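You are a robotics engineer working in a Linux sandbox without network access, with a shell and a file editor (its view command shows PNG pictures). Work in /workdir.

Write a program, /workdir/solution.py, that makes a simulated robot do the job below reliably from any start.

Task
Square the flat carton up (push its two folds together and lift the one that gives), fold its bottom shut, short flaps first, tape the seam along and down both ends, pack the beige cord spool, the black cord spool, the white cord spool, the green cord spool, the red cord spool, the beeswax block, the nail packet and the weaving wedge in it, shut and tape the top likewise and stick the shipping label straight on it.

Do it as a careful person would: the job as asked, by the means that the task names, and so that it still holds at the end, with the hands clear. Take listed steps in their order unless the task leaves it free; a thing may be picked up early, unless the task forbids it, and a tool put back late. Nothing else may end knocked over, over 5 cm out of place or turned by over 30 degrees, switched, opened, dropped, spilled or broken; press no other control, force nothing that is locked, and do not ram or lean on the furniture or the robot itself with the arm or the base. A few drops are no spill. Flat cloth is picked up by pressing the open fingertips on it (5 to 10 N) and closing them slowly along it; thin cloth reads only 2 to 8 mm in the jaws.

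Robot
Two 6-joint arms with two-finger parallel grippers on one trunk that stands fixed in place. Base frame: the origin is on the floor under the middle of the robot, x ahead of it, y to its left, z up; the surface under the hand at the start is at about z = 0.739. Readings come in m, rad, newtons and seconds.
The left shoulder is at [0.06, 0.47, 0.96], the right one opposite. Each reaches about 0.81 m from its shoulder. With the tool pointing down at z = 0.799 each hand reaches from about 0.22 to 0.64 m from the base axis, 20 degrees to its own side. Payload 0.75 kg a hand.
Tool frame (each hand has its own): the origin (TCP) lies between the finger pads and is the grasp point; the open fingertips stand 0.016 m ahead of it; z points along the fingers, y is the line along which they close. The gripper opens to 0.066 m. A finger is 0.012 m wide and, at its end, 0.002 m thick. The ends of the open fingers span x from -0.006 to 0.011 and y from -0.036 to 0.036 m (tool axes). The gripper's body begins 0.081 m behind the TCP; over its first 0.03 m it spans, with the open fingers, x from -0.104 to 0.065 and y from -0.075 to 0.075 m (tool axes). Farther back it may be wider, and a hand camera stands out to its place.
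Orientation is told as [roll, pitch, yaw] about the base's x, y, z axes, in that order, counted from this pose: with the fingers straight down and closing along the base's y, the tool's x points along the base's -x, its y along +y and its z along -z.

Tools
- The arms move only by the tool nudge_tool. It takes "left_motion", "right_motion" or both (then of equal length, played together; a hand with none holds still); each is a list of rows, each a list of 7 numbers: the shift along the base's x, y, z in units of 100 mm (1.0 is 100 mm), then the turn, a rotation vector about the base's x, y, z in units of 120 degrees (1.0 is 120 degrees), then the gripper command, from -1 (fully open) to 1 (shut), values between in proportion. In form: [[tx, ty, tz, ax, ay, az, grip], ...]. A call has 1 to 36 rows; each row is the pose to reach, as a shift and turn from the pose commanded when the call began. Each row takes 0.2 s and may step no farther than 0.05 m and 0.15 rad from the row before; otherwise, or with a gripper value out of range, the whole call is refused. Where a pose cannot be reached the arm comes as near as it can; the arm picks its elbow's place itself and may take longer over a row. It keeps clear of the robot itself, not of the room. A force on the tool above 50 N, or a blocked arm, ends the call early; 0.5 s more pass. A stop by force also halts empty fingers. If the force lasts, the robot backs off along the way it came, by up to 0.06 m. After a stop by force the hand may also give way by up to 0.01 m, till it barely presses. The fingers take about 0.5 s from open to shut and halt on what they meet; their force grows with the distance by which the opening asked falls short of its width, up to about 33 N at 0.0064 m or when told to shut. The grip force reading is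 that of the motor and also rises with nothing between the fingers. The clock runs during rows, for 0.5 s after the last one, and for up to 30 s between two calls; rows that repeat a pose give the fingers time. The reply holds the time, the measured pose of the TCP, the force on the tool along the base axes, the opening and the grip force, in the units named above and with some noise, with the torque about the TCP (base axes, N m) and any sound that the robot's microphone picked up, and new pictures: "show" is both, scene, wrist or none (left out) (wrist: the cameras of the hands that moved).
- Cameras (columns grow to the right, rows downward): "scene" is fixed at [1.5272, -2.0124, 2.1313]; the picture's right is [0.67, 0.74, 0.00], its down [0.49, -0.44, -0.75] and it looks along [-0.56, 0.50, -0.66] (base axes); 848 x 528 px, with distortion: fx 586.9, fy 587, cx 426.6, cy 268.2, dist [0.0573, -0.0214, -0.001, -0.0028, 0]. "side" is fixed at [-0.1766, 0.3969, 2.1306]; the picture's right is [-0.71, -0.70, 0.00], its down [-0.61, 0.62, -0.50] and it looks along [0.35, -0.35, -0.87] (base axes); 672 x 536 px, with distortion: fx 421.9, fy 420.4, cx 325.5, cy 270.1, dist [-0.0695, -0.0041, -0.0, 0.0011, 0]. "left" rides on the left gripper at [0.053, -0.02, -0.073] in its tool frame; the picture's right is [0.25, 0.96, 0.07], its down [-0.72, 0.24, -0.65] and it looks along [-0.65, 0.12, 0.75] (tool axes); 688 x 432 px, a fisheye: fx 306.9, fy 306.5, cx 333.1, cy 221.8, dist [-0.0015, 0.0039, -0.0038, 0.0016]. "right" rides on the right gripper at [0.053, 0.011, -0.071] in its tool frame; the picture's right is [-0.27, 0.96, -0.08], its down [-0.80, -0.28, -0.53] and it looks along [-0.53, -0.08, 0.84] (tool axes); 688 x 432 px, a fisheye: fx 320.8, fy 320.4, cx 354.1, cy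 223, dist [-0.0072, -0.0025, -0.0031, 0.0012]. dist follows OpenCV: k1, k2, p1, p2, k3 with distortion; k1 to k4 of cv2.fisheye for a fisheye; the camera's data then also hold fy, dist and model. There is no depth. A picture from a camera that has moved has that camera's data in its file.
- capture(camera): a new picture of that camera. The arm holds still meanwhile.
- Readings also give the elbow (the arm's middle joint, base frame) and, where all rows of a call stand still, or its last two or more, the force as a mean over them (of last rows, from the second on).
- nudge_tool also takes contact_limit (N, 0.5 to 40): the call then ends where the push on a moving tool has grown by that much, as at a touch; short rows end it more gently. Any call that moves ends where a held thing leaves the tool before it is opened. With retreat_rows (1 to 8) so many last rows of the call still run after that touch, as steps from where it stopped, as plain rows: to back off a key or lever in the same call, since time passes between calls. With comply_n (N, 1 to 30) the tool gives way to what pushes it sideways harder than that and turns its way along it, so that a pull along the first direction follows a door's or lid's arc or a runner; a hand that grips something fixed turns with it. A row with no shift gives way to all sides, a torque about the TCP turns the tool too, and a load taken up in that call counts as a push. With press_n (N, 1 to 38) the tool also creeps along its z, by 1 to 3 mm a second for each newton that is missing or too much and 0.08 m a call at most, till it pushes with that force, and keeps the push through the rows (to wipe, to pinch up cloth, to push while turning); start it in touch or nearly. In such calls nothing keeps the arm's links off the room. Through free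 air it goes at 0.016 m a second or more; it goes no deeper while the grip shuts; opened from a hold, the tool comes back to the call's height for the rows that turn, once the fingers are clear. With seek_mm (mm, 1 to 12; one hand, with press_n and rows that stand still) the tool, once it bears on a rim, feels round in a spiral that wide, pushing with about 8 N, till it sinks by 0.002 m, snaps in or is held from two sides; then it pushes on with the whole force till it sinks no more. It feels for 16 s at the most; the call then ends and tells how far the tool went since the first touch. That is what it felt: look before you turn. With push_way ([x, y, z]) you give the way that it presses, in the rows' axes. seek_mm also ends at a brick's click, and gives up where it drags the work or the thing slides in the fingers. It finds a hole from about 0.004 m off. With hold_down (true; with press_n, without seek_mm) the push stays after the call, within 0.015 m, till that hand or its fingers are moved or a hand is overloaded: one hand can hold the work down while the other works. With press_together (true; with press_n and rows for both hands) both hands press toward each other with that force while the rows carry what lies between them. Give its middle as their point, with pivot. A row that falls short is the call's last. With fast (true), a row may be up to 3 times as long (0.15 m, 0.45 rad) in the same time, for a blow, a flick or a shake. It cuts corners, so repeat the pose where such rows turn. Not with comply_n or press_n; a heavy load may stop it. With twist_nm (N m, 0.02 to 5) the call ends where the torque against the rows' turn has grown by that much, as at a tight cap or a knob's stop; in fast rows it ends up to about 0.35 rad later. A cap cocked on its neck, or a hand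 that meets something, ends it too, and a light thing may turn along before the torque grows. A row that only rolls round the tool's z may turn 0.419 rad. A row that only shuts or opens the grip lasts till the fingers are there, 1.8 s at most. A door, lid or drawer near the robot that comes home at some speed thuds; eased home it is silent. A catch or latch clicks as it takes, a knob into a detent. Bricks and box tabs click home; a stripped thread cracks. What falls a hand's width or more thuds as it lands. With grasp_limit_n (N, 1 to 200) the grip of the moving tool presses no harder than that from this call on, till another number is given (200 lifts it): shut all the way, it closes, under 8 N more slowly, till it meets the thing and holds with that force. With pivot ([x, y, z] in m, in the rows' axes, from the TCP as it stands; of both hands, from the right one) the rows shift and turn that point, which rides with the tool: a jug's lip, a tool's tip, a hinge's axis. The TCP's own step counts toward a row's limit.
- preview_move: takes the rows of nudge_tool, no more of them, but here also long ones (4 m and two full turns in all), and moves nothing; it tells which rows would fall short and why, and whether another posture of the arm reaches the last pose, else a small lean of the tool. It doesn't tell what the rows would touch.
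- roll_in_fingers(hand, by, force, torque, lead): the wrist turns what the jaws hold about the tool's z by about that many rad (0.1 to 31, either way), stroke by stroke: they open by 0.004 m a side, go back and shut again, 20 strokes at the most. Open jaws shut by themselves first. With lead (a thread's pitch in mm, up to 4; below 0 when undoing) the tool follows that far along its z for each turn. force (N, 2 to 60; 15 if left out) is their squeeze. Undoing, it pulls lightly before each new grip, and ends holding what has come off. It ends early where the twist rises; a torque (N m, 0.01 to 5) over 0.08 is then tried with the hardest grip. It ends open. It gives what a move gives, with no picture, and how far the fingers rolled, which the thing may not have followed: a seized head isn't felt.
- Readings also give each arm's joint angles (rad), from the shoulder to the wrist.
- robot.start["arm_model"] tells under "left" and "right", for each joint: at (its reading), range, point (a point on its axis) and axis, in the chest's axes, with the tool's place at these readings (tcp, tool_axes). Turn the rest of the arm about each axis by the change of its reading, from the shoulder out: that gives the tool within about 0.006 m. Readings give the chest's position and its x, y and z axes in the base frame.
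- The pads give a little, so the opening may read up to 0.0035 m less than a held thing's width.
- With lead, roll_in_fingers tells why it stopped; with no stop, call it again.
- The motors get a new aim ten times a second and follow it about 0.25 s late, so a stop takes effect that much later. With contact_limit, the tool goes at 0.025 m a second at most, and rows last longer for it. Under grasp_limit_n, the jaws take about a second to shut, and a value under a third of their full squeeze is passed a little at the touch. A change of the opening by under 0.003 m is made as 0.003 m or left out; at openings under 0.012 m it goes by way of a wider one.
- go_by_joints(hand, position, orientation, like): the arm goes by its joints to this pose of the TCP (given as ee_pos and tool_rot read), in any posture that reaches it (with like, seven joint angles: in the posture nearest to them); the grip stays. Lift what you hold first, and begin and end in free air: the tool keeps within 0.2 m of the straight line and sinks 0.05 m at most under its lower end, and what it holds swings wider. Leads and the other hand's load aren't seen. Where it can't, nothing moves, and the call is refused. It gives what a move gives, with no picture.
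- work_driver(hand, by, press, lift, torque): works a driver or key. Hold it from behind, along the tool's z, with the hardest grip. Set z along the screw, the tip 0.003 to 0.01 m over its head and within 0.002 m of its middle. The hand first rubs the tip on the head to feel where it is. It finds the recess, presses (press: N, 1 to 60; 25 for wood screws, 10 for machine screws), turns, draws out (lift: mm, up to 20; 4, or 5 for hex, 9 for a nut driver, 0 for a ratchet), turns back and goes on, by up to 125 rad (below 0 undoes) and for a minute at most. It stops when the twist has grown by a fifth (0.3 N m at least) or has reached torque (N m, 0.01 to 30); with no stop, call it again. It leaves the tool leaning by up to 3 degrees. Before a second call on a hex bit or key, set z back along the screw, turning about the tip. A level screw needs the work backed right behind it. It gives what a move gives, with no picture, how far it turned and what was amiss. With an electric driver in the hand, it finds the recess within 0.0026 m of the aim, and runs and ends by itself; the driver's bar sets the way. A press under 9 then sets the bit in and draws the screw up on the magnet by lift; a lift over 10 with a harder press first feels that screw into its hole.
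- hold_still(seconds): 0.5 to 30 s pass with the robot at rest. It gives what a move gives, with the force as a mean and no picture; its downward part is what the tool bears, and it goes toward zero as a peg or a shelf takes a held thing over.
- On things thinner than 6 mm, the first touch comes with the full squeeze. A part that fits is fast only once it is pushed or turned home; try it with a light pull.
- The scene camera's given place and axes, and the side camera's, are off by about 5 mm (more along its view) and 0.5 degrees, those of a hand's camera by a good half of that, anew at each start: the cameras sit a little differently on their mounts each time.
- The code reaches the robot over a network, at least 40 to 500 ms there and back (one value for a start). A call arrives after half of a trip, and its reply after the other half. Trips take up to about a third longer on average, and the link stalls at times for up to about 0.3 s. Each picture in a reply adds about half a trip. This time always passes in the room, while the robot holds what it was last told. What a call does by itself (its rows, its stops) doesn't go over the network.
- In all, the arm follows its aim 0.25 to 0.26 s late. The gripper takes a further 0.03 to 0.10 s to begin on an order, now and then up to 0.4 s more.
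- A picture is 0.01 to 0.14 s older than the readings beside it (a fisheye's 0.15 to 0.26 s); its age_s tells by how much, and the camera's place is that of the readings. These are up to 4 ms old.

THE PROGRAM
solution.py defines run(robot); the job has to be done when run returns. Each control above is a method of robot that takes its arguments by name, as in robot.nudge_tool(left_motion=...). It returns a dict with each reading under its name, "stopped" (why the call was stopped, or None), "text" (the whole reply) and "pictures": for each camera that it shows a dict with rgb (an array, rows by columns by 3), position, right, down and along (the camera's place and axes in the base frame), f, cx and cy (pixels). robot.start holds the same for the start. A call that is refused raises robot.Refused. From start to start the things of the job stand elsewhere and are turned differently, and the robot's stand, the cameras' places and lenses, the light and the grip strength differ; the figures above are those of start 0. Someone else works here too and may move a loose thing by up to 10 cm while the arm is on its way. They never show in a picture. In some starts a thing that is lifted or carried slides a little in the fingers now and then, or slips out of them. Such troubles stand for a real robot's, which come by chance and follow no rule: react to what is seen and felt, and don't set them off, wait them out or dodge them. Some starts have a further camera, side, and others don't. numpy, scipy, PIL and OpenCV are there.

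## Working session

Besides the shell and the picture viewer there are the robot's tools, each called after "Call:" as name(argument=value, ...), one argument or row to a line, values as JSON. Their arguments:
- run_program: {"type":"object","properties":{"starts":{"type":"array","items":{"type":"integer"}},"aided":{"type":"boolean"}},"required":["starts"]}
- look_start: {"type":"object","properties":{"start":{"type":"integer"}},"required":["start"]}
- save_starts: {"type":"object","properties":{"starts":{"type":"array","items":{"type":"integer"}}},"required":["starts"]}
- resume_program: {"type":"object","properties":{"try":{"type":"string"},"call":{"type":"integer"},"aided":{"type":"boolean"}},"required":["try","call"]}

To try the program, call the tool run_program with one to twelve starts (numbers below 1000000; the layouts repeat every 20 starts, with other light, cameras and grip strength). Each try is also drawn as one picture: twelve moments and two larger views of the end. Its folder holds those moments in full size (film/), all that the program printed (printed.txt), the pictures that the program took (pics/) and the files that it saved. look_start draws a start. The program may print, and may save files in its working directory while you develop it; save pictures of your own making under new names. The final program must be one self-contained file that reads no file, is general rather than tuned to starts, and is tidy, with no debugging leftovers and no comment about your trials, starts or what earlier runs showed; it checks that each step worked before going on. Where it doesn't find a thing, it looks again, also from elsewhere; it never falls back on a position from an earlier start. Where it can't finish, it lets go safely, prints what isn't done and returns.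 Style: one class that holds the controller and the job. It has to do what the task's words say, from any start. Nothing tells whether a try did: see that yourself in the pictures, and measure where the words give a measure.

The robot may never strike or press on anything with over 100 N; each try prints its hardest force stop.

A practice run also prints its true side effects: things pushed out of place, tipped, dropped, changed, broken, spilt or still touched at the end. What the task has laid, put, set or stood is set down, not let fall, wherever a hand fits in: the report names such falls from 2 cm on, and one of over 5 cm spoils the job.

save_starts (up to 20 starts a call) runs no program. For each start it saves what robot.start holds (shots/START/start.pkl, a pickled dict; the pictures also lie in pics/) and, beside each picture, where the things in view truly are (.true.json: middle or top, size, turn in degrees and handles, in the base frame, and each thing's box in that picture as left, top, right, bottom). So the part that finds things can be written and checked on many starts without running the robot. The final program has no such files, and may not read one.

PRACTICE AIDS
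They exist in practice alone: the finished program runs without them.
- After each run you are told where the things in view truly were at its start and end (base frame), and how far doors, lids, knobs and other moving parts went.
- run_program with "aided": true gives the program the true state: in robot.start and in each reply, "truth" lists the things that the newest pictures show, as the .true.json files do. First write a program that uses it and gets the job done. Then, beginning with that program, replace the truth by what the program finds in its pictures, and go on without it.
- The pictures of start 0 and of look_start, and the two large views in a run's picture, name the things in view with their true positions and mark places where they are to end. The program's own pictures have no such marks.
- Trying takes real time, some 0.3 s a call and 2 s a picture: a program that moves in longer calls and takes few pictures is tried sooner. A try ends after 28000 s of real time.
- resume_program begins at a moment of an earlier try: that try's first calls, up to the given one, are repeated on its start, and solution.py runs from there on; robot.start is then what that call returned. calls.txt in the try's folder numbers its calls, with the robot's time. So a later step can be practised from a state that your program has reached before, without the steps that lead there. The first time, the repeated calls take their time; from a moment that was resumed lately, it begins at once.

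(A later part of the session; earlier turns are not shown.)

```bash
cd /workdir && cat dev/src/20_vision.py dev/src/30_open.py
```

```text
    # ------------------------------------------------------------------ seeing

    def view(self, hand, fingers=(1, -1)):
        """A picture of the hand's camera, with NaN where the fingers or the lens's rim hide the room."""
        self.reading = self.robot.hold_still(seconds=0.6)
        lens = dict(self.robot.capture(camera=hand)["pictures"][hand])
        q = self.joints(hand) - self.offset[hand]
        p, R = self.chain(hand, q)[:2]
        eye, axes = (lens["position"] - p) @ R, R.T @ np.array([lens["right"], lens["down"], lens["along"]]).T
        colour = cv2.GaussianBlur(np.float32(lens.pop("rgb")), (0, 0), 0.7)
        rows, columns = colour.shape[:2]
        shown = cv2.circle(np.zeros((rows, columns), np.uint8), (int(lens["cx"]), int(lens["cy"])), int(0.48 * columns), 1, -1)
        for side in fingers:
            finger = (FINGER + self.reading[hand + "_finger_gap"] / 2 * Y) * [1, side, 1]
            edges = outlines(list(product(finger, finger)), 24).reshape(-1, 3)
            cv2.fillConvexPoly(shown, cv2.convexHull(np.int32(through_lens(lens, (np.r_[finger, edges] - eye) @ axes))), 0)
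        colour[cv2.erode(shown, np.ones((13, 13))) == 0] = np.nan
        return View(hand, q, eye, axes, lens, colour)

    def look(self, hand, postures):
        views, self.gap[hand] = [], OPEN
        for q in postures:
            self.swing(hand, np.array(q, float))
            views.append(self.view(hand))
        return views

    def camera(self, view):
        p, R = self.chain(view.hand, view.q + self.offset[view.hand])[:2]
        return p + R @ (view.eye + self.mount[view.hand][:3]), R @ exp_rot(self.mount[view.hand][3:]) @ view.axes

    def project(self, view, points):
        eye, axes = self.camera(view)
        return through_lens(view.lens, (points - eye) @ axes)

    def from_above(self, views, area, height):
        """A level grid of points, and the colours against the table's that most of the views show there."""
        xs, ys = (np.arange(low - 0.08, high + 0.08, GRID) for low, high in area)
        points = np.stack(np.meshgrid(xs, ys, [self.table + height], indexing="ij"), -1)[:, :, 0]
        colours = np.ma.masked_invalid([np.log(sample(view.colour, self.project(view, points)) + 8) for view in views])
        for colour in colours:
            shown = colour[::3, ::3].compressed().reshape(-1, 3)
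            coolest = shown[np.argsort(shown[:, 0] - shown[:, 2])[:len(shown) // 2]]
            colour -= np.median(coolest, 0) if len(coolest) else 0
        return points[40:-40, 40:-40], np.float32(np.ma.median(colours, 0).filled(0) @ HUES)

    def spot(self, views, kind, area, count=1, taken=()):
        """The places in an area, apart from those taken, that look most like a kind of thing."""
        points, picture = self.from_above(views, area, LOOKS[kind].height)
        feet, azimuths = points - LOOKS[kind].height * Z, [0] if kind in ROUND else range(-90, 90, 5)
        matches = np.nan_to_num([[cv2.matchTemplate(picture, look, way, mask=mask) for way in (cv2.TM_CCOEFF_NORMED, cv2.TM_CCORR_NORMED)]
                                 for look, mask in (template(kind, azimuth) for azimuth in azimuths)], posinf=0, neginf=0).min(1)
        things = []
        for _ in range(count):
            matches[:, distances(feet, [*taken, *things]) < 0.012] = -1
            turn, row, column = np.unravel_index(matches.argmax(), matches.shape)
            things.append(Thing(kind, feet[row, column], azimuths[turn], matches[turn, row, column]))
        return things

    def edges(self, image, pixels, reach):
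        """Which points of the outlines lie on their silhouette, its normals there, and how far out the picture falls off."""
        inside = np.zeros(image.shape, np.float32)
        for outline in np.int32(16 * pixels):
            cv2.fillPoly(inside, [outline], 1, shift=4)
        normals = unit((np.roll(pixels, 1, 1) - np.roll(pixels, -1, 1))[..., ::-1] * [1, -1] + 1e-9)
        facing = sample(inside, pixels - 2 * normals) - sample(inside, pixels + 2 * normals) + 0 * sample(image, pixels)
        used = np.abs(facing) > 0.8
        normals = normals[used] * np.sign(facing[used])[:, None]
        if not used.any():
            return used, normals, np.zeros(0)
        steps = np.linspace(-reach, reach, 41)
        inner, outer = (sample(image, pixels[used][:, None] + normals[:, None] * (steps + side * max(1, reach / 15))[:, None])
                        for side in (-1, 1))
        fall = np.nan_to_num(inner - outer) * (1 - 0.3 * (steps / reach) ** 2)
        return used, normals, np.where(fall.max(1) > 0.04, steps[fall.argmax(1)], np.inf)

    def fit(self, views, feature, shape, guess, spread, reach):
        """The numbers with which shape's silhouette matches the views, and the share of the silhouette that matches."""
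        guess, spread = np.array(guess, float), np.array(spread, float)
        images = [np.float32(feature(view.colour)) for view in views]
        x = np.zeros(len(guess))
        for window in np.r_[np.geomspace(reach, 4, int(3 * np.log(reach)) - 1), 4]:
            drawn = []
            for change in np.r_[1e-3 * np.eye(len(x)), [0 * x]]:
                points = shape(guess + spread * (x + change))
                drawn.append([self.project(view, points) for view in views])
            slopes, misses = [], []
            for image, pixels in zip(images, np.swapaxes(drawn, 0, 1)):
                used, normals, miss = self.edges(image, pixels[-1], window)
                slopes.append(((pixels[:-1, used] - pixels[-1, used]) * normals).sum(-1).T / 1e-3)
                misses.append(miss)
            slopes, misses = np.concatenate(slopes), np.minimum(np.concatenate(misses), 1e6)
            step = 0 * x
            for scale in (1, 0.5, 0.3):
                weighted = slopes.T / (1 + ((misses - slopes @ step) / (scale * window)) ** 2) / (4 + 0.5 * window) ** 2
                step = np.linalg.solve(weighted @ slopes + np.eye(len(x)), weighted @ misses - x)
            x += step
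        shape(guess + spread * x)
        return guess + spread * x, np.sum(np.abs(misses) < 3) / (len(misses) + 10)

    def lying_carton(self, x, y, z, yaw, opening):
        """The carton on its front wall, whose middle is at x and y, opened by an angle."""
        R = rot(Z, yaw) @ np.array([Y, Z, X]).T
        faces = carton_faces(180 - opening, [0] * 4, [0] * 4) + HALF_SHORT * heading(180 - opening) + [0, BOARD, WALL / 2]
        return faces @ R.T + [x, y, z]

    def calibrate(self, views):
        """Find the flat carton, and with it the table's height and what the joints and cameras are off by."""
        def shape(x):
            for hand, errors in zip(HANDS, x[4:].reshape(2, 12)):
                self.offset[hand], self.mount[hand] = errors[:6], errors[6:]
            return self.lying_carton(*x[:4], 2)

        spread = np.r_[0.1, 0.1, 0.01, 20, np.tile(np.repeat([0.025, 0.06, 0.004, 0.005], 3), 2)]
        found, match = self.fit(views, warmth, shape, np.r_[0.44, 0.1, 0.739, 0, np.zeros(24)], spread, 80)
        self.table = found[2]
        return found[:4], match

    def find_tools(self, views):
        """The label and the gun's handle, with the feeder and the roll of tape that belong to them."""
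        label, handle = (self.spot(views, kind, TOOL_AREA)[0] for kind in ("label", "handle"))
        return [label, handle, label._replace(kind="feeder", foot=label.foot + 0.026 * heading(label.azimuth)),
                handle._replace(kind="roll", foot=handle.foot + rot(Z, handle.azimuth) @ [0.127, 0.023, 0])]

    def cord_colour(self, views, spool):
        """The colour of a spool's cord against its wood, from the views that see it most from the side."""
        colours = []
        for view in sorted(views, key=lambda view: unit(self.camera(view)[0] - spool.foot)[2]):
            toward = self.camera(view)[0] - spool.foot
            ring = np.array([rot(Z, angle) @ unit(toward * [1, 1, 0]) for angle in range(-40, 41, 10)])
            points = spool.foot + np.array([0.021 * ring + 0.013 * Z, 0.016 * ring + LOOKS["spool"].height * Z])
            cord, wood = np.log(sample(view.colour, self.project(view, points)) + 8)
            if not colours or norm(toward[:2]) > 0.45 * toward[2]:
                colours.extend((cord - wood)[(cord - wood).sum(1) < 0.3])
        return np.median(colours, 0) if colours else np.full(3, -0.8)

    def find_goods(self, views):
        """The goods that are still on the table, by name."""
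        goods, names = {}, [name for name in SLOTS if name not in self.packed]
        carton = (Thing("carton", np.r_[self.box.rim[:2], self.table], self.box.azimuth, 1) if self.box else
                  Thing("flat", self.flat[:3] - HALF_SHORT * heading(self.flat[3] + 90), self.flat[3], 1))
        cords = [name for name in names if name in CORDS]
        if cords:
            spools = self.spot(views, "spool", GOODS_AREA, len(cords), [carton])
            misfit = [norm((self.cord_colour(views, spool) - [CORDS[name] for name in cords]) @ HUES) ** 2 for spool in spools]
            goods = {cords[k]: spool for spool, k in zip(spools, linear_sum_assignment(misfit)[1])}
        for name in names[len(cords):]:
            goods[name], = self.spot(views, kind_of(name), GOODS_AREA, 1, [carton, *goods.values()])
        return goods

    def survey(self):
        views = {}
        for hand in HANDS:
            self.hop(hand, self.aim[hand])
        self.park("left")
        for hand, further in (("right", TOOL_LOOKS), ("left", GOODS_LOOKS)):
            views[hand] = self.look(hand, CARTON_LOOKS), self.look(hand, further)
            self.park(hand)
        self.flat, match = self.calibrate(views["left"][0] + views["right"][0]); log('cal', self.flat, match)
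        self.aim = {hand: self.joints(hand) for hand in HANDS}
        if match < 0.55:
            raise Trouble("the flat carton is not to be seen")
        self.tools = self.find_tools(views["right"][1])
        self.goods = self.find_goods(views["left"][1])

    def standing_carton(self, x):
        """The standing carton, by its place, its seam's direction, its walls' angle and its upper flaps' angles."""
        lower = 0 if self.box.rim[2] > self.table + 0.15 else 90
        return carton_faces(x[3], x[4:], [lower] * 4) @ rot(Z, x[2]).T + [*x[:2], self.box.rim[2]]

    def find_box(self):
        """Find the standing carton, and whether its upper flaps are open, creased or shut."""
        views = [view for hand in HANDS for view in self.look(hand, BOX_LOOKS)]
        guess, spread = [*self.box.rim[:2], self.box.azimuth, 90], [0.05, 0.05, 15, 8] + [15] * 4
        found, match = max((self.fit(views, warmth, self.standing_carton, guess + 2 * flaps, spread, reach)
                            for flaps in ([0, 0], [86, 46], [90, 90]) for reach in (25, 70)), key=lambda choice: choice[1]); log('box', found.round(3).tolist(), round(match, 2)); self.dbg()
        if match < 0.4:
            raise Trouble("the carton is not to be seen")
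        self.box, self.flaps = Box(np.array([*found[:2], self.box.rim[2]]), found[2]), found[4:]
        self.seen_at = self.reading["time"]

    def obstacles(self):
        things = [Thing(kind, np.array([x, y, self.table]), 0, 1) for kind, x, y in FURNITURE] + self.tools + [*self.goods.values()]
        if self.box:
            top = FLAP * np.cos(np.radians(self.flaps.min()))
            things.append(Thing("carton", self.box.point(up=top - LOOKS["carton"].height), self.box.azimuth, 1))
        return things

    # ------------------------------------------------------------------ squaring the carton up

    def on_folds(self, left, right, yaw, tilts, force=0.0):
        """Both hands' shut fingertips on two points, leaning outward and pushing toward each other."""
        push = force * unit(right - left)
        return (Step(left, pointing(yaw - 90, 90 - tilts[0], 90), gap=0, push=push),
                Step(right, pointing(yaw + 90, 90 - tilts[1], 90), gap=0, push=-push))

    def beside_folds(self, flat, out=0.0, up=0.0):
        """The hands at the two folds of the flat carton, `out` from them."""
        middle, v = flat[:3] + up * Z, heading(flat[3] + 90)
        return self.on_folds(middle + (0.122 + out) * v + 0.003 * Z, middle - (0.292 + out) * v + 0.003 * Z, flat[3], (26, 28))

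    def make_room(self):
        """Slide the flat carton under two fingertips to where the hands have most room at its folds."""
        def room(flat):
            points = [hand_points(step) for step in self.beside_folds(flat, 0.01)]
            points += [self.lying_carton(*pose, 2).reshape(-1, 3) for pose in np.linspace(flat, self.flat, 3)[:2]]
            return min(clearance(np.concatenate(points), self.tools + [*self.goods.values()]), 0.006) - np.abs(flat - wish) @ [0.04, 0.02, 0, 1e-4]

        def on_top(flat, up, force=0.0):
            return [step._replace(push=-force * Z) for step in self.beside_folds(flat, -0.09, up)]

        wish = np.array([0.4, 0.085, self.table, 0])
        goal = max((np.array([x, y, self.table, share * self.flat[3]]) for x in np.arange(0.37, 0.44, 0.015)
                    for y in np.arange(0.04, 0.13, 0.015) for share in (0, 0.5, 1)), key=room); log('room', goal, room(goal))
        down = [on_top(self.flat, 0.1), on_top(self.flat, 0.02)]
        slide = [on_top(flat, 0.006, 6) for flat in (self.flat, goal)] + [on_top(goal, 0.02)]
        self.ready_both(down + slide)
        self.both(down, speed=0.12)
        self.both(slide, speed=0.03); self.dbg()
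        self.both([on_top(goal, 0.15)], speed=0.15)
        self.flat = goal

    def find_flat(self):
        """Find the lying carton; gives the angle to which it is open."""
        views = [view for hand in HANDS for view in self.look(hand, CARTON_LOOKS[5:6])]
        for opening, doubt in ((2, 0), (15, 15), (45, 20), (85, 20)):
            found, match = self.fit(views, warmth, lambda x: self.lying_carton(*x), [*self.flat, opening], [0.1, 0.1, 0, 20, doubt], 60); log('flat', found, round(match, 2))
            if match > 0.65:
                self.flat = found[:4]
                return max(found[4], 2)
        raise Trouble("the lying carton is not to be seen")

    def opened(self, angle, force=0.0, share=0.0, lift=(0, 0), out=0.0):
        """The hands at the folds of the opening carton, which has slid a share of the way to its place."""
        start = self.flat[:3] - 0.292 * heading(self.flat[3] + 90)
        yaw, under = (1 - share) * self.flat[3], start + share * ([*TUBE_PLACE, self.table] - start)
        wall, v = 2 * HALF_SHORT * heading(angle), heading(yaw + 90)
        under = under + (1 - share) * (0.17 - 0.17 * np.cos(np.radians(self.opening))) * v
        steps = self.on_folds(under + (0.242 + wall[0]) * v + (0.0017 + 0.004 * share + lift[0]) * Z, under + (0.0019 + wall[1] + lift[1]) * Z,
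                              yaw, (np.interp(angle, [60, 90], [26, 41]), np.interp(angle, [30, 90], [28, 18])), force)
        return [self.about_waist(hand, step, out) for hand, step in zip(HANDS, steps)]

    def crack_open(self):
        """Push the folds together, at the very height of their hinges, and lift the right one."""
        self.both([[step._replace(push=-3 * Z) for step in self.beside_folds(self.flat, 0.012, up)] for up in (0.012, -0.003)], speed=0.02, hold=1); self.dbg()
        lift = np.array([self.miss(hand)[2] for hand in HANDS]) + 0.001 * np.sin(self.failures * np.array([1, 2]))
        self.both([self.beside_folds(self.flat, 0.012, 0.014), self.opened(2, lift=lift + 0.006, out=1.2), self.opened(2, lift=lift, out=1.2)]); self.dbg()
        for hand in HANDS:
            self.level(hand)
        self.dbg(); self.both([self.opened(2, lift=lift, out=-1)], speed=0.015, hold=1); self.dbg()
        for force in (10, 22):
            self.both([self.opened(2, force, lift=lift)]); self.dbg()
            if not 0.4 < self.span() < 0.42:
                self.both([self.opened(2, lift=lift + 0.004, out=1.2)])
                raise Trouble("a fingertip slid off the carton's fold")
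        shut = self.span()
        self.both([self.opened(*state, lift=lift) for state in ((6, 22), (10, 22), (14, 20), (20, 16), (30, 9))], speed=0.02); self.dbg(); log('span', shut, self.span())
        if not 0.008 < shut - self.span() < 0.03:
            self.both([self.opened(2, 7, lift=lift + 0.002), self.opened(2, lift=lift + 0.004, out=1.2)])
            raise Trouble("the carton did not open")
        self.trim = {hand: np.zeros(6) for hand in HANDS}
        return lift

    def overbend(self):
        """Bend the walls past square for a while, so that they stay square."""
        def bent(angle):
            corner = np.array([*TUBE_PLACE, self.table])
            return self.on_folds(corner + 0.005 * Z + 0.002 * Y + 0.242 * rot(X, angle - 90) @ Y, corner + 0.1727 * Z, 0,
                                 (np.interp(angle, [90, 120], [42, 60]), np.interp(angle, [90, 130], [18, 45])), 1)

        self.flat = np.array([TUBE_PLACE[0], TUBE_PLACE[1] + HALF_LONG, self.table, 0])
        self.both([bent(angle) for angle in (100, 110, 120, 130, 137)], speed=0.04); self.dbg()
        self.robot.hold_still(seconds=20)
        self.both([bent(angle) for angle in range(130, 89, -10)], speed=0.04); self.dbg()

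    def square_up(self):
        if self.box:
            return
        if not self.failures or self.find_flat() < 5:
            self.make_room()
        self.opening = angle = self.find_flat()
        down = [self.opened(angle, lift=(up, up), out=1.8) for up in (0.1, 0.02)]
        for k, hand in enumerate(HANDS):
            self.ready(hand, [pair[k] for pair in down], [-SIDE[hand]])
        self.both(down, speed=0.12)
        if angle < 5:
            lift = self.crack_open()
        else:
            lift = (0.002, 0)
            self.both([self.opened(angle, lift=lift, out=1.8)] + [self.opened(x, 280 / (x + 10), lift=lift) for x in (angle, max(angle, 30))], speed=0.02)
        angles = np.linspace(max(angle, 30), 90, 7)[1:]
        self.both([self.opened(x, 140 / x, share, lift) for x, share in zip(angles, (0.3, 0.6, 0.85, 1, 1, 1))], speed=0.04); self.dbg()
        self.overbend()
        self.stand_up()

    def span(self):
        left, right = (self.here(h).point + self.miss(h) for h in HANDS)
        return norm(left - right)

    def stand_up(self):
        """Change over from the folds to the end walls, one hand after the other, and stand the tube bottom up."""
        corner = np.array([*TUBE_PLACE, self.table])
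        middle = corner + (HALF_LONG + 0.002) * Y

        def at_fold(tilt, gap, out=0.0, up=0.0):
            return Step(corner + [0.4 * min(up, 0), -out, 0.1727 + up], pointing(90, 90 - tilt, 90), TIP + gap / 2 * Y, gap)

        def held(centre, roll, yaw, force=7.0, out=0.0):
            return self.clamp(centre + rot(Z, yaw) @ rot(Y, roll) @ [-0.02, 0, 0.035], 90 + yaw, 90 - roll, force, out, 90)

        box = Box(np.array([*FOLDING_PLACE[0], self.table + WALL + FLAP]), FOLDING_PLACE[1])
        yaw, goal = box.azimuth - 90, box.point(up=-WALL / 2 - 0.001)
        self.move(right=[at_fold(15, gap) for gap in np.linspace(0, OPEN, 5)] + [at_fold(tilt, OPEN) for tilt in (30, 45, 60)]
                  + [at_fold(75, OPEN, 0, 0.004), at_fold(96, OPEN, 0.012, 0.004), at_fold(90, OPEN, 0.01, -0.015),
                     at_fold(81, 0, 0.01, -0.05)], speed=0.04); self.dbg()
        self.move(left=[self.here("left", [0, 0.02, 0.003]), self.here("left", [0, 0.03, 0.12]),
                        held(middle + 0.088 * Z, 0, 0, 0, 0.015)[0]._replace(gap=0)], speed=0.08)
        self.grip("left", 0.05)
        self.both([held(middle + 0.088 * Z, 0, 0, force) for force in (0, 7)], speed=0.03, hold=2); self.dbg()
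        self.both([held(middle + 0.12 * Z, 5, 0), held(middle + 0.17 * Z, 30, 0.2 * yaw), held(goal + 0.045 * Z, 60, 0.7 * yaw),
                   held(goal + 0.015 * Z, 90, yaw), held(goal, 90, yaw)], spin=0.35); self.dbg()
        self.both([held(goal, 90, yaw, 0, out) for out in (0, 0.03)] + [held(goal + 0.15 * Z, 90, yaw, 0, 0.06)], speed=0.08); self.dbg()
        self.box = box
```

```bash
cd /workdir && cat dev/src/40_flaps.py dev/src/50_turn.py dev/src/60_tape.py
```

```text
    # ------------------------------------------------------------------ folding the flaps

    def fold(self):
        self.bring(*FOLDING_PLACE)
        self.fold_flaps(self.box)

    def fold_flaps(self, box):
        """Fold both short flaps together, hold them under the left hand, and press the long flaps over them."""
        s, n = box.s, box.n

        def plug(point):
            return Step(point, rot(s, 8) @ rot(n, -20) @ tool_axes(-Z, -s), fingertip(-1), OPEN)

        def backstop(point):
            return Step(point, rot(n, 33) @ tool_axes(-Z, s), fingertip(1), OPEN)

        def near(angle, force=0.0, up=0.0, back=0.0):
            R = pointing(box.azimuth - 55, np.interp(angle, [0, 45, 90], [8, 20, 32]))
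            return Step(box.on_flap(-n, angle, FLAP) - 0.075 * s + up * Z, R, np.array([0.0125, 0, back - 0.007]), 0, -force * Z)

        def far(angle, force=0.0, up=0.0):
            R = pointing(box.azimuth - 120, np.interp(angle, [0, 45, 90], [28, 24, 32]))
            return Step(box.on_flap(n, angle, FLAP) + 0.035 * s + up * Z, R, np.array([0.0135, 0, -0.01]), 0,
                        -force * (Z + 0.3 * (angle < 45) * n))

        angles = range(0, 101, 10)
        left = [plug(box.on_flap(s, 0, 0.15, 0.044)), plug(box.on_flap(s, 0, 0.07, 0.024))]
        left += [plug(box.on_flap(s, angle, 0.07)) for angle in angles] + [plug(box.point(0.016, 0.005, -0.032))]
        right = [backstop(box.on_flap(-s, 0, 0.125, 0.045)), backstop(box.on_flap(-s, 0, 0.06, 0.024))]
        right += [backstop(box.on_flap(-s, angle, np.interp(angle, [30, 90], [0.06, 0.052]))) for angle in angles]
        leave = [plug(box.point(*place)) for place in ((0.024, 0.008, -0.005), (0.032, 0.012, 0.055), (0.07, 0.03, 0.125))]
        self.ready("left", left + leave)
        away = [backstop(box.point(-0.1, 0, 0.025)), backstop(box.point(-0.14, 0, 0.13))]
        self.ready("right", right + away)
        self.move(left=left[1], right=right[1], speed=0.1)
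        self.move(left=left[2:], right=right[2:], speed=0.04); self.dbg()
        self.move(right=away, speed=0.1)

        first = [near(0, up=0.04), near(0, up=0.008)] + [near(angle, 4) for angle in (0, 10, 20, 30, 42)]
        rest = [near(angle, 4) for angle in (50, 60, 70, 80, 86)] + [near(86, 8)]
        release = [near(angle) for angle in (80, 65, 55)] + [near(55, 0, 0.01, 0.04), near(55, 0, 0.06, 0.08)]
        self.ready("right", first + rest + release)
        self.move(right=first[1:], speed=0.025); self.dbg()
        self.move(left=leave, speed=0.06); self.dbg()
        self.move(right=rest, speed=0.04); self.dbg()
        self.robot.hold_still(seconds=5)

        first = [far(0, up=0.04), far(0, up=0.008)] + [far(angle, 4) for angle in range(0, 51, 10)]
        rest = [far(angle, 5) for angle in (60, 70, 80, 86)]
        back = [far(angle) for angle in (80, 70, 60, 52)] + [far(48, up=0.06)]
        self.ready("left", first + rest + back)
        self.move(left=first[1:], speed=0.04); self.dbg()
        self.move(right=release, speed=0.04); self.dbg()
        self.move(left=rest, speed=0.04); self.dbg()
        self.robot.hold_still(seconds=10); self.dbg()
        self.move(left=back, speed=0.04); self.dbg()

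    # ------------------------------------------------------------------ turning the carton

    def bring(self, place, azimuth):
        """Find the carton, and slide it to a place unless it stands there."""
        for _ in range(4):
            if self.seen_at != self.reading["time"]:
                self.find_box()
            if norm(self.box.rim[:2] - place) < 0.013 and abs(self.box.azimuth - azimuth) < 5:
                return
            self.shove_box(self.box, place, azimuth)
        raise Trouble("the carton does not slide to its place")

    def shove_box(self, box, place, azimuth):
        """Cage two opposite corners between the open fingers and slide the carton to a place."""
        def corner(hand, box, out=0.0, up=0.0):
            sign, toward = SIDE[hand], box.azimuth - 55
            point = box.point(sign * (HALF_LONG - 0.0233), sign * (HALF_SHORT - 0.0153), up - 0.028)
            return Step(point + sign * out * heading(toward), pointing(toward + 90 + 90 * sign, 41 + 80 * up), gap=OPEN)

        goal = np.array([*place, box.rim[2]])
        boxes = [Box(box.rim + k * (goal - box.rim), box.azimuth + k * (azimuth - box.azimuth)) for k in np.linspace(0, 1, 7)]
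        ways = {h: [corner(h, box, 0.065, 0.13), corner(h, box, 0.06)] + [corner(h, b) for b in boxes]
                + [corner(h, boxes[-1], 0.05), corner(h, boxes[-1], 0.05, 0.13)] for h in HANDS}
        for hand in HANDS:
            self.ready(hand, ways[hand])
        for part, speed in ((slice(1, 2), 0.15), (slice(2, -1), 0.05), (slice(-1, None), 0.15)):
            self.move(**{h: ways[h][part] for h in HANDS}, speed=speed)
        self.box = boxes[-1]

    def clamp(self, centre, azimuth, roll, force, out=0.0, right_roll=0):
        """Both end walls pressed: the left hand's two fingertips turn the carton about the right hand's shut tip."""
        s = heading(azimuth)
        reach = (HALF_LONG + BOARD + out) * s
        return (Step(centre + reach, pointing(azimuth + 180, 8, roll), gap=0.05, push=-force * s),
                Step(centre - reach, pointing(18 + 0.8 * azimuth, 8, right_roll), gap=0, push=force * s))

    def turn_over(self):
        self.bring(*TURNING_PLACE)
        box, (place, azimuth) = self.box, TURNING_PLACE
        low, high = box.point(up=-0.085), box.point(up=-0.005)
        goal = np.array([*place, self.table + 0.087])
        before = [self.clamp(high + 0.1 * Z, box.azimuth, 90, 0, 0.04), self.clamp(low, box.azimuth, 90, 0, 0.025)]
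        press = [self.clamp(low, box.azimuth, 90, force) for force in (0, 7)]
        turn = [self.clamp(high, box.azimuth, roll, 7) for roll in (80, 40, 0, -40, -80)]
        turn += [self.clamp(goal + up * Z, azimuth, -90, 7) for up in (0.03, 0)]
        after = [self.clamp(goal + up * Z, azimuth, -90, 0, out) for up, out in ((0, 0), (0.01, 0.02), (0.2, 0.04))]
        self.ready_both(before + press + turn + after)
        self.both(before[1:], speed=0.12)
        self.both(press, speed=0.025, hold=2)
        self.both(turn, spin=0.4)
        self.box, self.flaps = Box(np.array([*place, self.table + WALL + BOARD]), azimuth), np.zeros(4)
        self.both(after, speed=0.08)
        self.bring(*PACKING_PLACE)


    # ------------------------------------------------------------------ the tape gun

    def lying_gun(self, x):
        return gun_faces() @ pointing(x[2], 90, 180).T + [*x[:2], self.table + 0.03]

    def gun_steps(self, place):
        """The hand's way down to the lying gun, and the gun's way over its nose onto its edge and upright into the air."""
        def turned(yaw, pitch, roll):
            return rot(Z, yaw) @ rot(Y, pitch) @ rot(X, roll) @ pointing(0, 90, 180)

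        grasp, yaw = np.array([*place[:2], self.table + 0.03]), place[2]
        nose = grasp + turned(yaw, 0, 0) @ GUN_NOSE
        aloft = [Step(nose + 0.06 * Z, turned(-28, 30, 70), GUN_NOSE), Step(np.array([0.5, -0.38, self.table + 0.15]), turned(-35, 90, 90), GUN_NOSE)]
        for roll in range(6, 24, 2):
            down = [Step(grasp + up * Z, turned(yaw, 0, roll + 30 * up), 0 * Z, 0.05) for up in (0.18, 0.055, 0)]
            rise = [Step(nose, turned(*angles), GUN_NOSE) for angles in ((yaw, 0, roll), (yaw, 3, 25), (yaw / 2 - 14, 7, 60))] + aloft
            with suppress(Trouble):
                self.posture("right", self.with_gun(*down, *rise))
                return self.with_gun(*down), self.with_gun(*rise)
        raise Trouble("the tape gun's place is out of reach")

    def with_gun(self, *steps):
        """The hand's steps for steps of the gun, as it now sits in the fingers."""
        shift, R = self.gun[:3], exp_rot(self.gun[3:])
        return [step._replace(R=step.R @ R.T, at=shift + R @ step.at) for step in steps]

    def gun_sits_well(self):
        """Measure how the gun sits in the fingers."""
        views = [self.view("right", fingers=()), self.view("left")]
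        p, R = self.pose("right")
        self.gun, match = max((self.fit(views, redness, lambda x: p + (gun_faces() @ exp_rot(x[3:]).T + x[:3]) @ R.T,
                                        [0.005, 0, slide, 0, pivot, 0], [0.02, 0.003, 0.02, 0.08, 0.15, 0.05], 70)
                               for slide, pivot in ((0.003, -0.05), (0.02, 0), (0.003, -0.4), (0.003, 0.4))), key=lambda choice: choice[1]); log('gun', (self.gun[:3] * 1000).round(), np.degrees(self.gun[3:]).round(), round(match, 2)); self.troll()
        return self.gun[2] < 0.015 and self.gun[0] > -0.008 and abs(self.gun[4]) < 0.25

    def take_gun(self, then):
        views = self.look("right", TOOL_LOOKS[1:])
        self.tools = self.find_tools(views)
        handle = self.tools[1]
        guess = [*(handle.foot + 0.048 * heading(handle.azimuth))[:2], handle.azimuth]
        place, match = self.fit(views, redness, self.lying_gun, guess, [0.02, 0.02, 10], 20); log('gun at', place, round(match, 2))
        if match < 0.5:
            raise Trouble("the tape gun is not to be seen")
        if self.gun_home is None:
            self.gun_home = place
        down, rise = self.gun_steps(place)
        self.ready("right", down + rise + then)
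        self.move(right=down[1], speed=0.12)
        seen, match = self.fit([self.view("right", fingers=())], redness, self.lying_gun, place, [0.01, 0.01, 3], 40); log('hover', seen, round(match, 2))
        if match < 0.25 or norm((seen - place)[:2]) > 0.012:
            raise Trouble("the tape gun has been moved")
        down, rise = self.gun_steps((place + seen) / 2)
        self.move(right=down[2])
        if not 0.016 < self.grip("right", 0, hold=5, grasp_limit_n=200) < 0.028:
            raise Trouble("the fingers missed the tape gun's handle")
        self.has_gun = True
        self.move(right=rise[:3], speed=0.08, spin=0.35)
        self.load["right"] = GUN_LOAD
        self.move(right=rise[3:], speed=0.08, spin=0.35)

    def return_gun(self):
        down, rise = self.gun_steps(self.gun_home)
        self.move(right=rise[::-1], speed=0.08, spin=0.35)
        self.has_gun, self.gun, self.load["right"] = False, np.zeros(6), (0.0, 0 * Z)
        self.grip("right", 0.05)
        self.move(right=down[1::-1], speed=0.1)

    # ------------------------------------------------------------------ taping

    def roller(self, along, up, lean, forward=0.0, down=0.0):
        box = self.box
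        return Step(box.point(along, 0, BOARD + up), pointing(box.azimuth - 90, 0, -lean), ROLLER, 0, forward * box.s - down * Z)

    def seam_hold(self, up, force=0.0):
        return Step(self.box.point(0.045, 0, BOARD + up), pointing(self.box.azimuth + 180, 50), gap=OPEN, push=-force * Z)

    def side_hold(self, up, force=0.0, forward=0.0):
        box = self.box
        return Step(box.point(0.03, 0.06, BOARD + up), pointing(box.azimuth + 90, 45), gap=OPEN, push=forward * box.s - force * Z)

    def roll(self, *places, speed=0.03, **options):
        self.move(right=self.with_gun(*(self.roller(*place) for place in places)), speed=speed, **options); self.troll(places[-1][2:])

    def stick_to_wall(self, end, up, lean):
        """Press the roller on an end wall just hard enough for the tape to take; gives the place where it touches."""
        along, rips = end * (HALF_LONG + BOARD + ROLLER_RADIUS), self.sounds.count("rip")
        self.roll((along, up, lean, -3 * end), hold=1)
        along += np.clip(self.miss("right") @ self.box.s, -0.008, 0.008)
        for force in (5, 6.5, 8, 10, 12):
            self.roll((along, up, lean, -force * end), left=self.side_hold(0, 16, force / 2) if end > 0 else None, hold=2)
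            if self.sounds.count("rip") > rips:
                return along, -force * end
        raise Trouble("the tape does not stick to the wall")

    def lay_tape(self):
        top, self.sounds = ROLLER_RADIUS, ""
        self.roll((-0.156, -0.036, -38), speed=0.06)
        wall, force = self.stick_to_wall(-1, -0.036, -38)
        for up in np.arange(0.004, 0.04, 0.004):
            self.roll((wall, up, -38, force))
            if self.miss("right") @ self.box.s > 0.01:
                break
        self.roll((-0.104, top, -28, 0, 7))
        self.roll((-0.104, top, 14, 0, 7), hold=1)
        top += np.clip(self.miss("right")[2], -0.008, 0.004)
        self.roll((-0.104, top, 14, 0, 7), (-0.05, top, 14, 1, 7))
        self.move(left=[self.seam_hold(0.03), self.side_hold(0.03), self.side_hold(0, 16)], speed=0.08); self.dbg()
        self.roll((0.03, top, 16, 1, 7))
        self.roll((0.112, top, 24, 1, 7))
        self.roll((0.12, top + 0.005, 30), (0.146, top + 0.003, 58), (0.146, -0.016, 58), speed=0.05)
        wall, force = self.stick_to_wall(1, -0.016, 58)
        self.roll((wall, -0.042, 58, force, 1), hold=1)
        snaps = self.sounds.count("snap")
        for lean in range(48, 20, -5):
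            self.roll((wall, -0.042, lean, force), spin=0.2)
            if self.sounds.count("snap") > snaps:
                break
        self.roll((wall + 0.004, -0.042, 45), (0.166, -0.03, 45), (0.166, 0.06, 25), left=self.side_hold(0, 8), speed=0.08)

    def tape_seam(self):
        self.bring(*TAPING_PLACE)
        start = self.roller(-0.166, 0.04, -25)
        self.ready("left", [self.seam_hold(up) for up in (0.1, 0, 0.03)] + [self.side_hold(up) for up in (0.03, 0)])
        self.move(left=[self.seam_hold(0.04, 2), self.seam_hold(0, 14)]); self.dbg()
        self.take_gun([start, self.roller(0.14, -0.04, 58)])
        self.move(right=start, speed=0.1)
        if not self.gun_sits_well():
            raise Trouble("the tape gun slid in the fingers")
        self.lay_tape(); log('SOUNDS', self.sounds)
        self.taped = True
        self.move(right=self.with_gun(Step(self.box.point(0, -0.03, 0.07), pointing(self.box.azimuth - 90, -15), ROLLER), start), speed=0.12)
        self.move(left=self.side_hold(0.08), speed=0.08)
        self.ready("left", [self.seam_hold(0.08)])
        self.gun_sits_well()
        self.return_gun()

    def tape_on_wall(self, hand):
        """Whether the middle of the end wall on a hand's side shows the tape's colour."""
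        view, = self.look(hand, [WALL_LOOK])
        points = np.array([[self.box.point(SIDE[hand] * (HALF_LONG + BOARD), across, -down) for down in np.linspace(0.015, 0.03, 6)]
                           for across in (-0.055, 0, 0.055)])
        one, middle, other = np.median(warmth(sample(view.colour, self.project(view, points))), 1); log('tab', one, middle, other)
        return not middle < np.fmin(one, other) + 0.07

    def tape(self):
        if not self.taped:
            self.tape_seam()
        self.bring(*TURNING_PLACE)
        on_walls = [self.tape_on_wall(hand) for hand in HANDS]
        self.taped, self.seen_at = False, self.reading["time"]
        if self.flaps.min() < 70 or not all(on_walls):
            raise Trouble("the tape does not run along the seam and down both ends")
```

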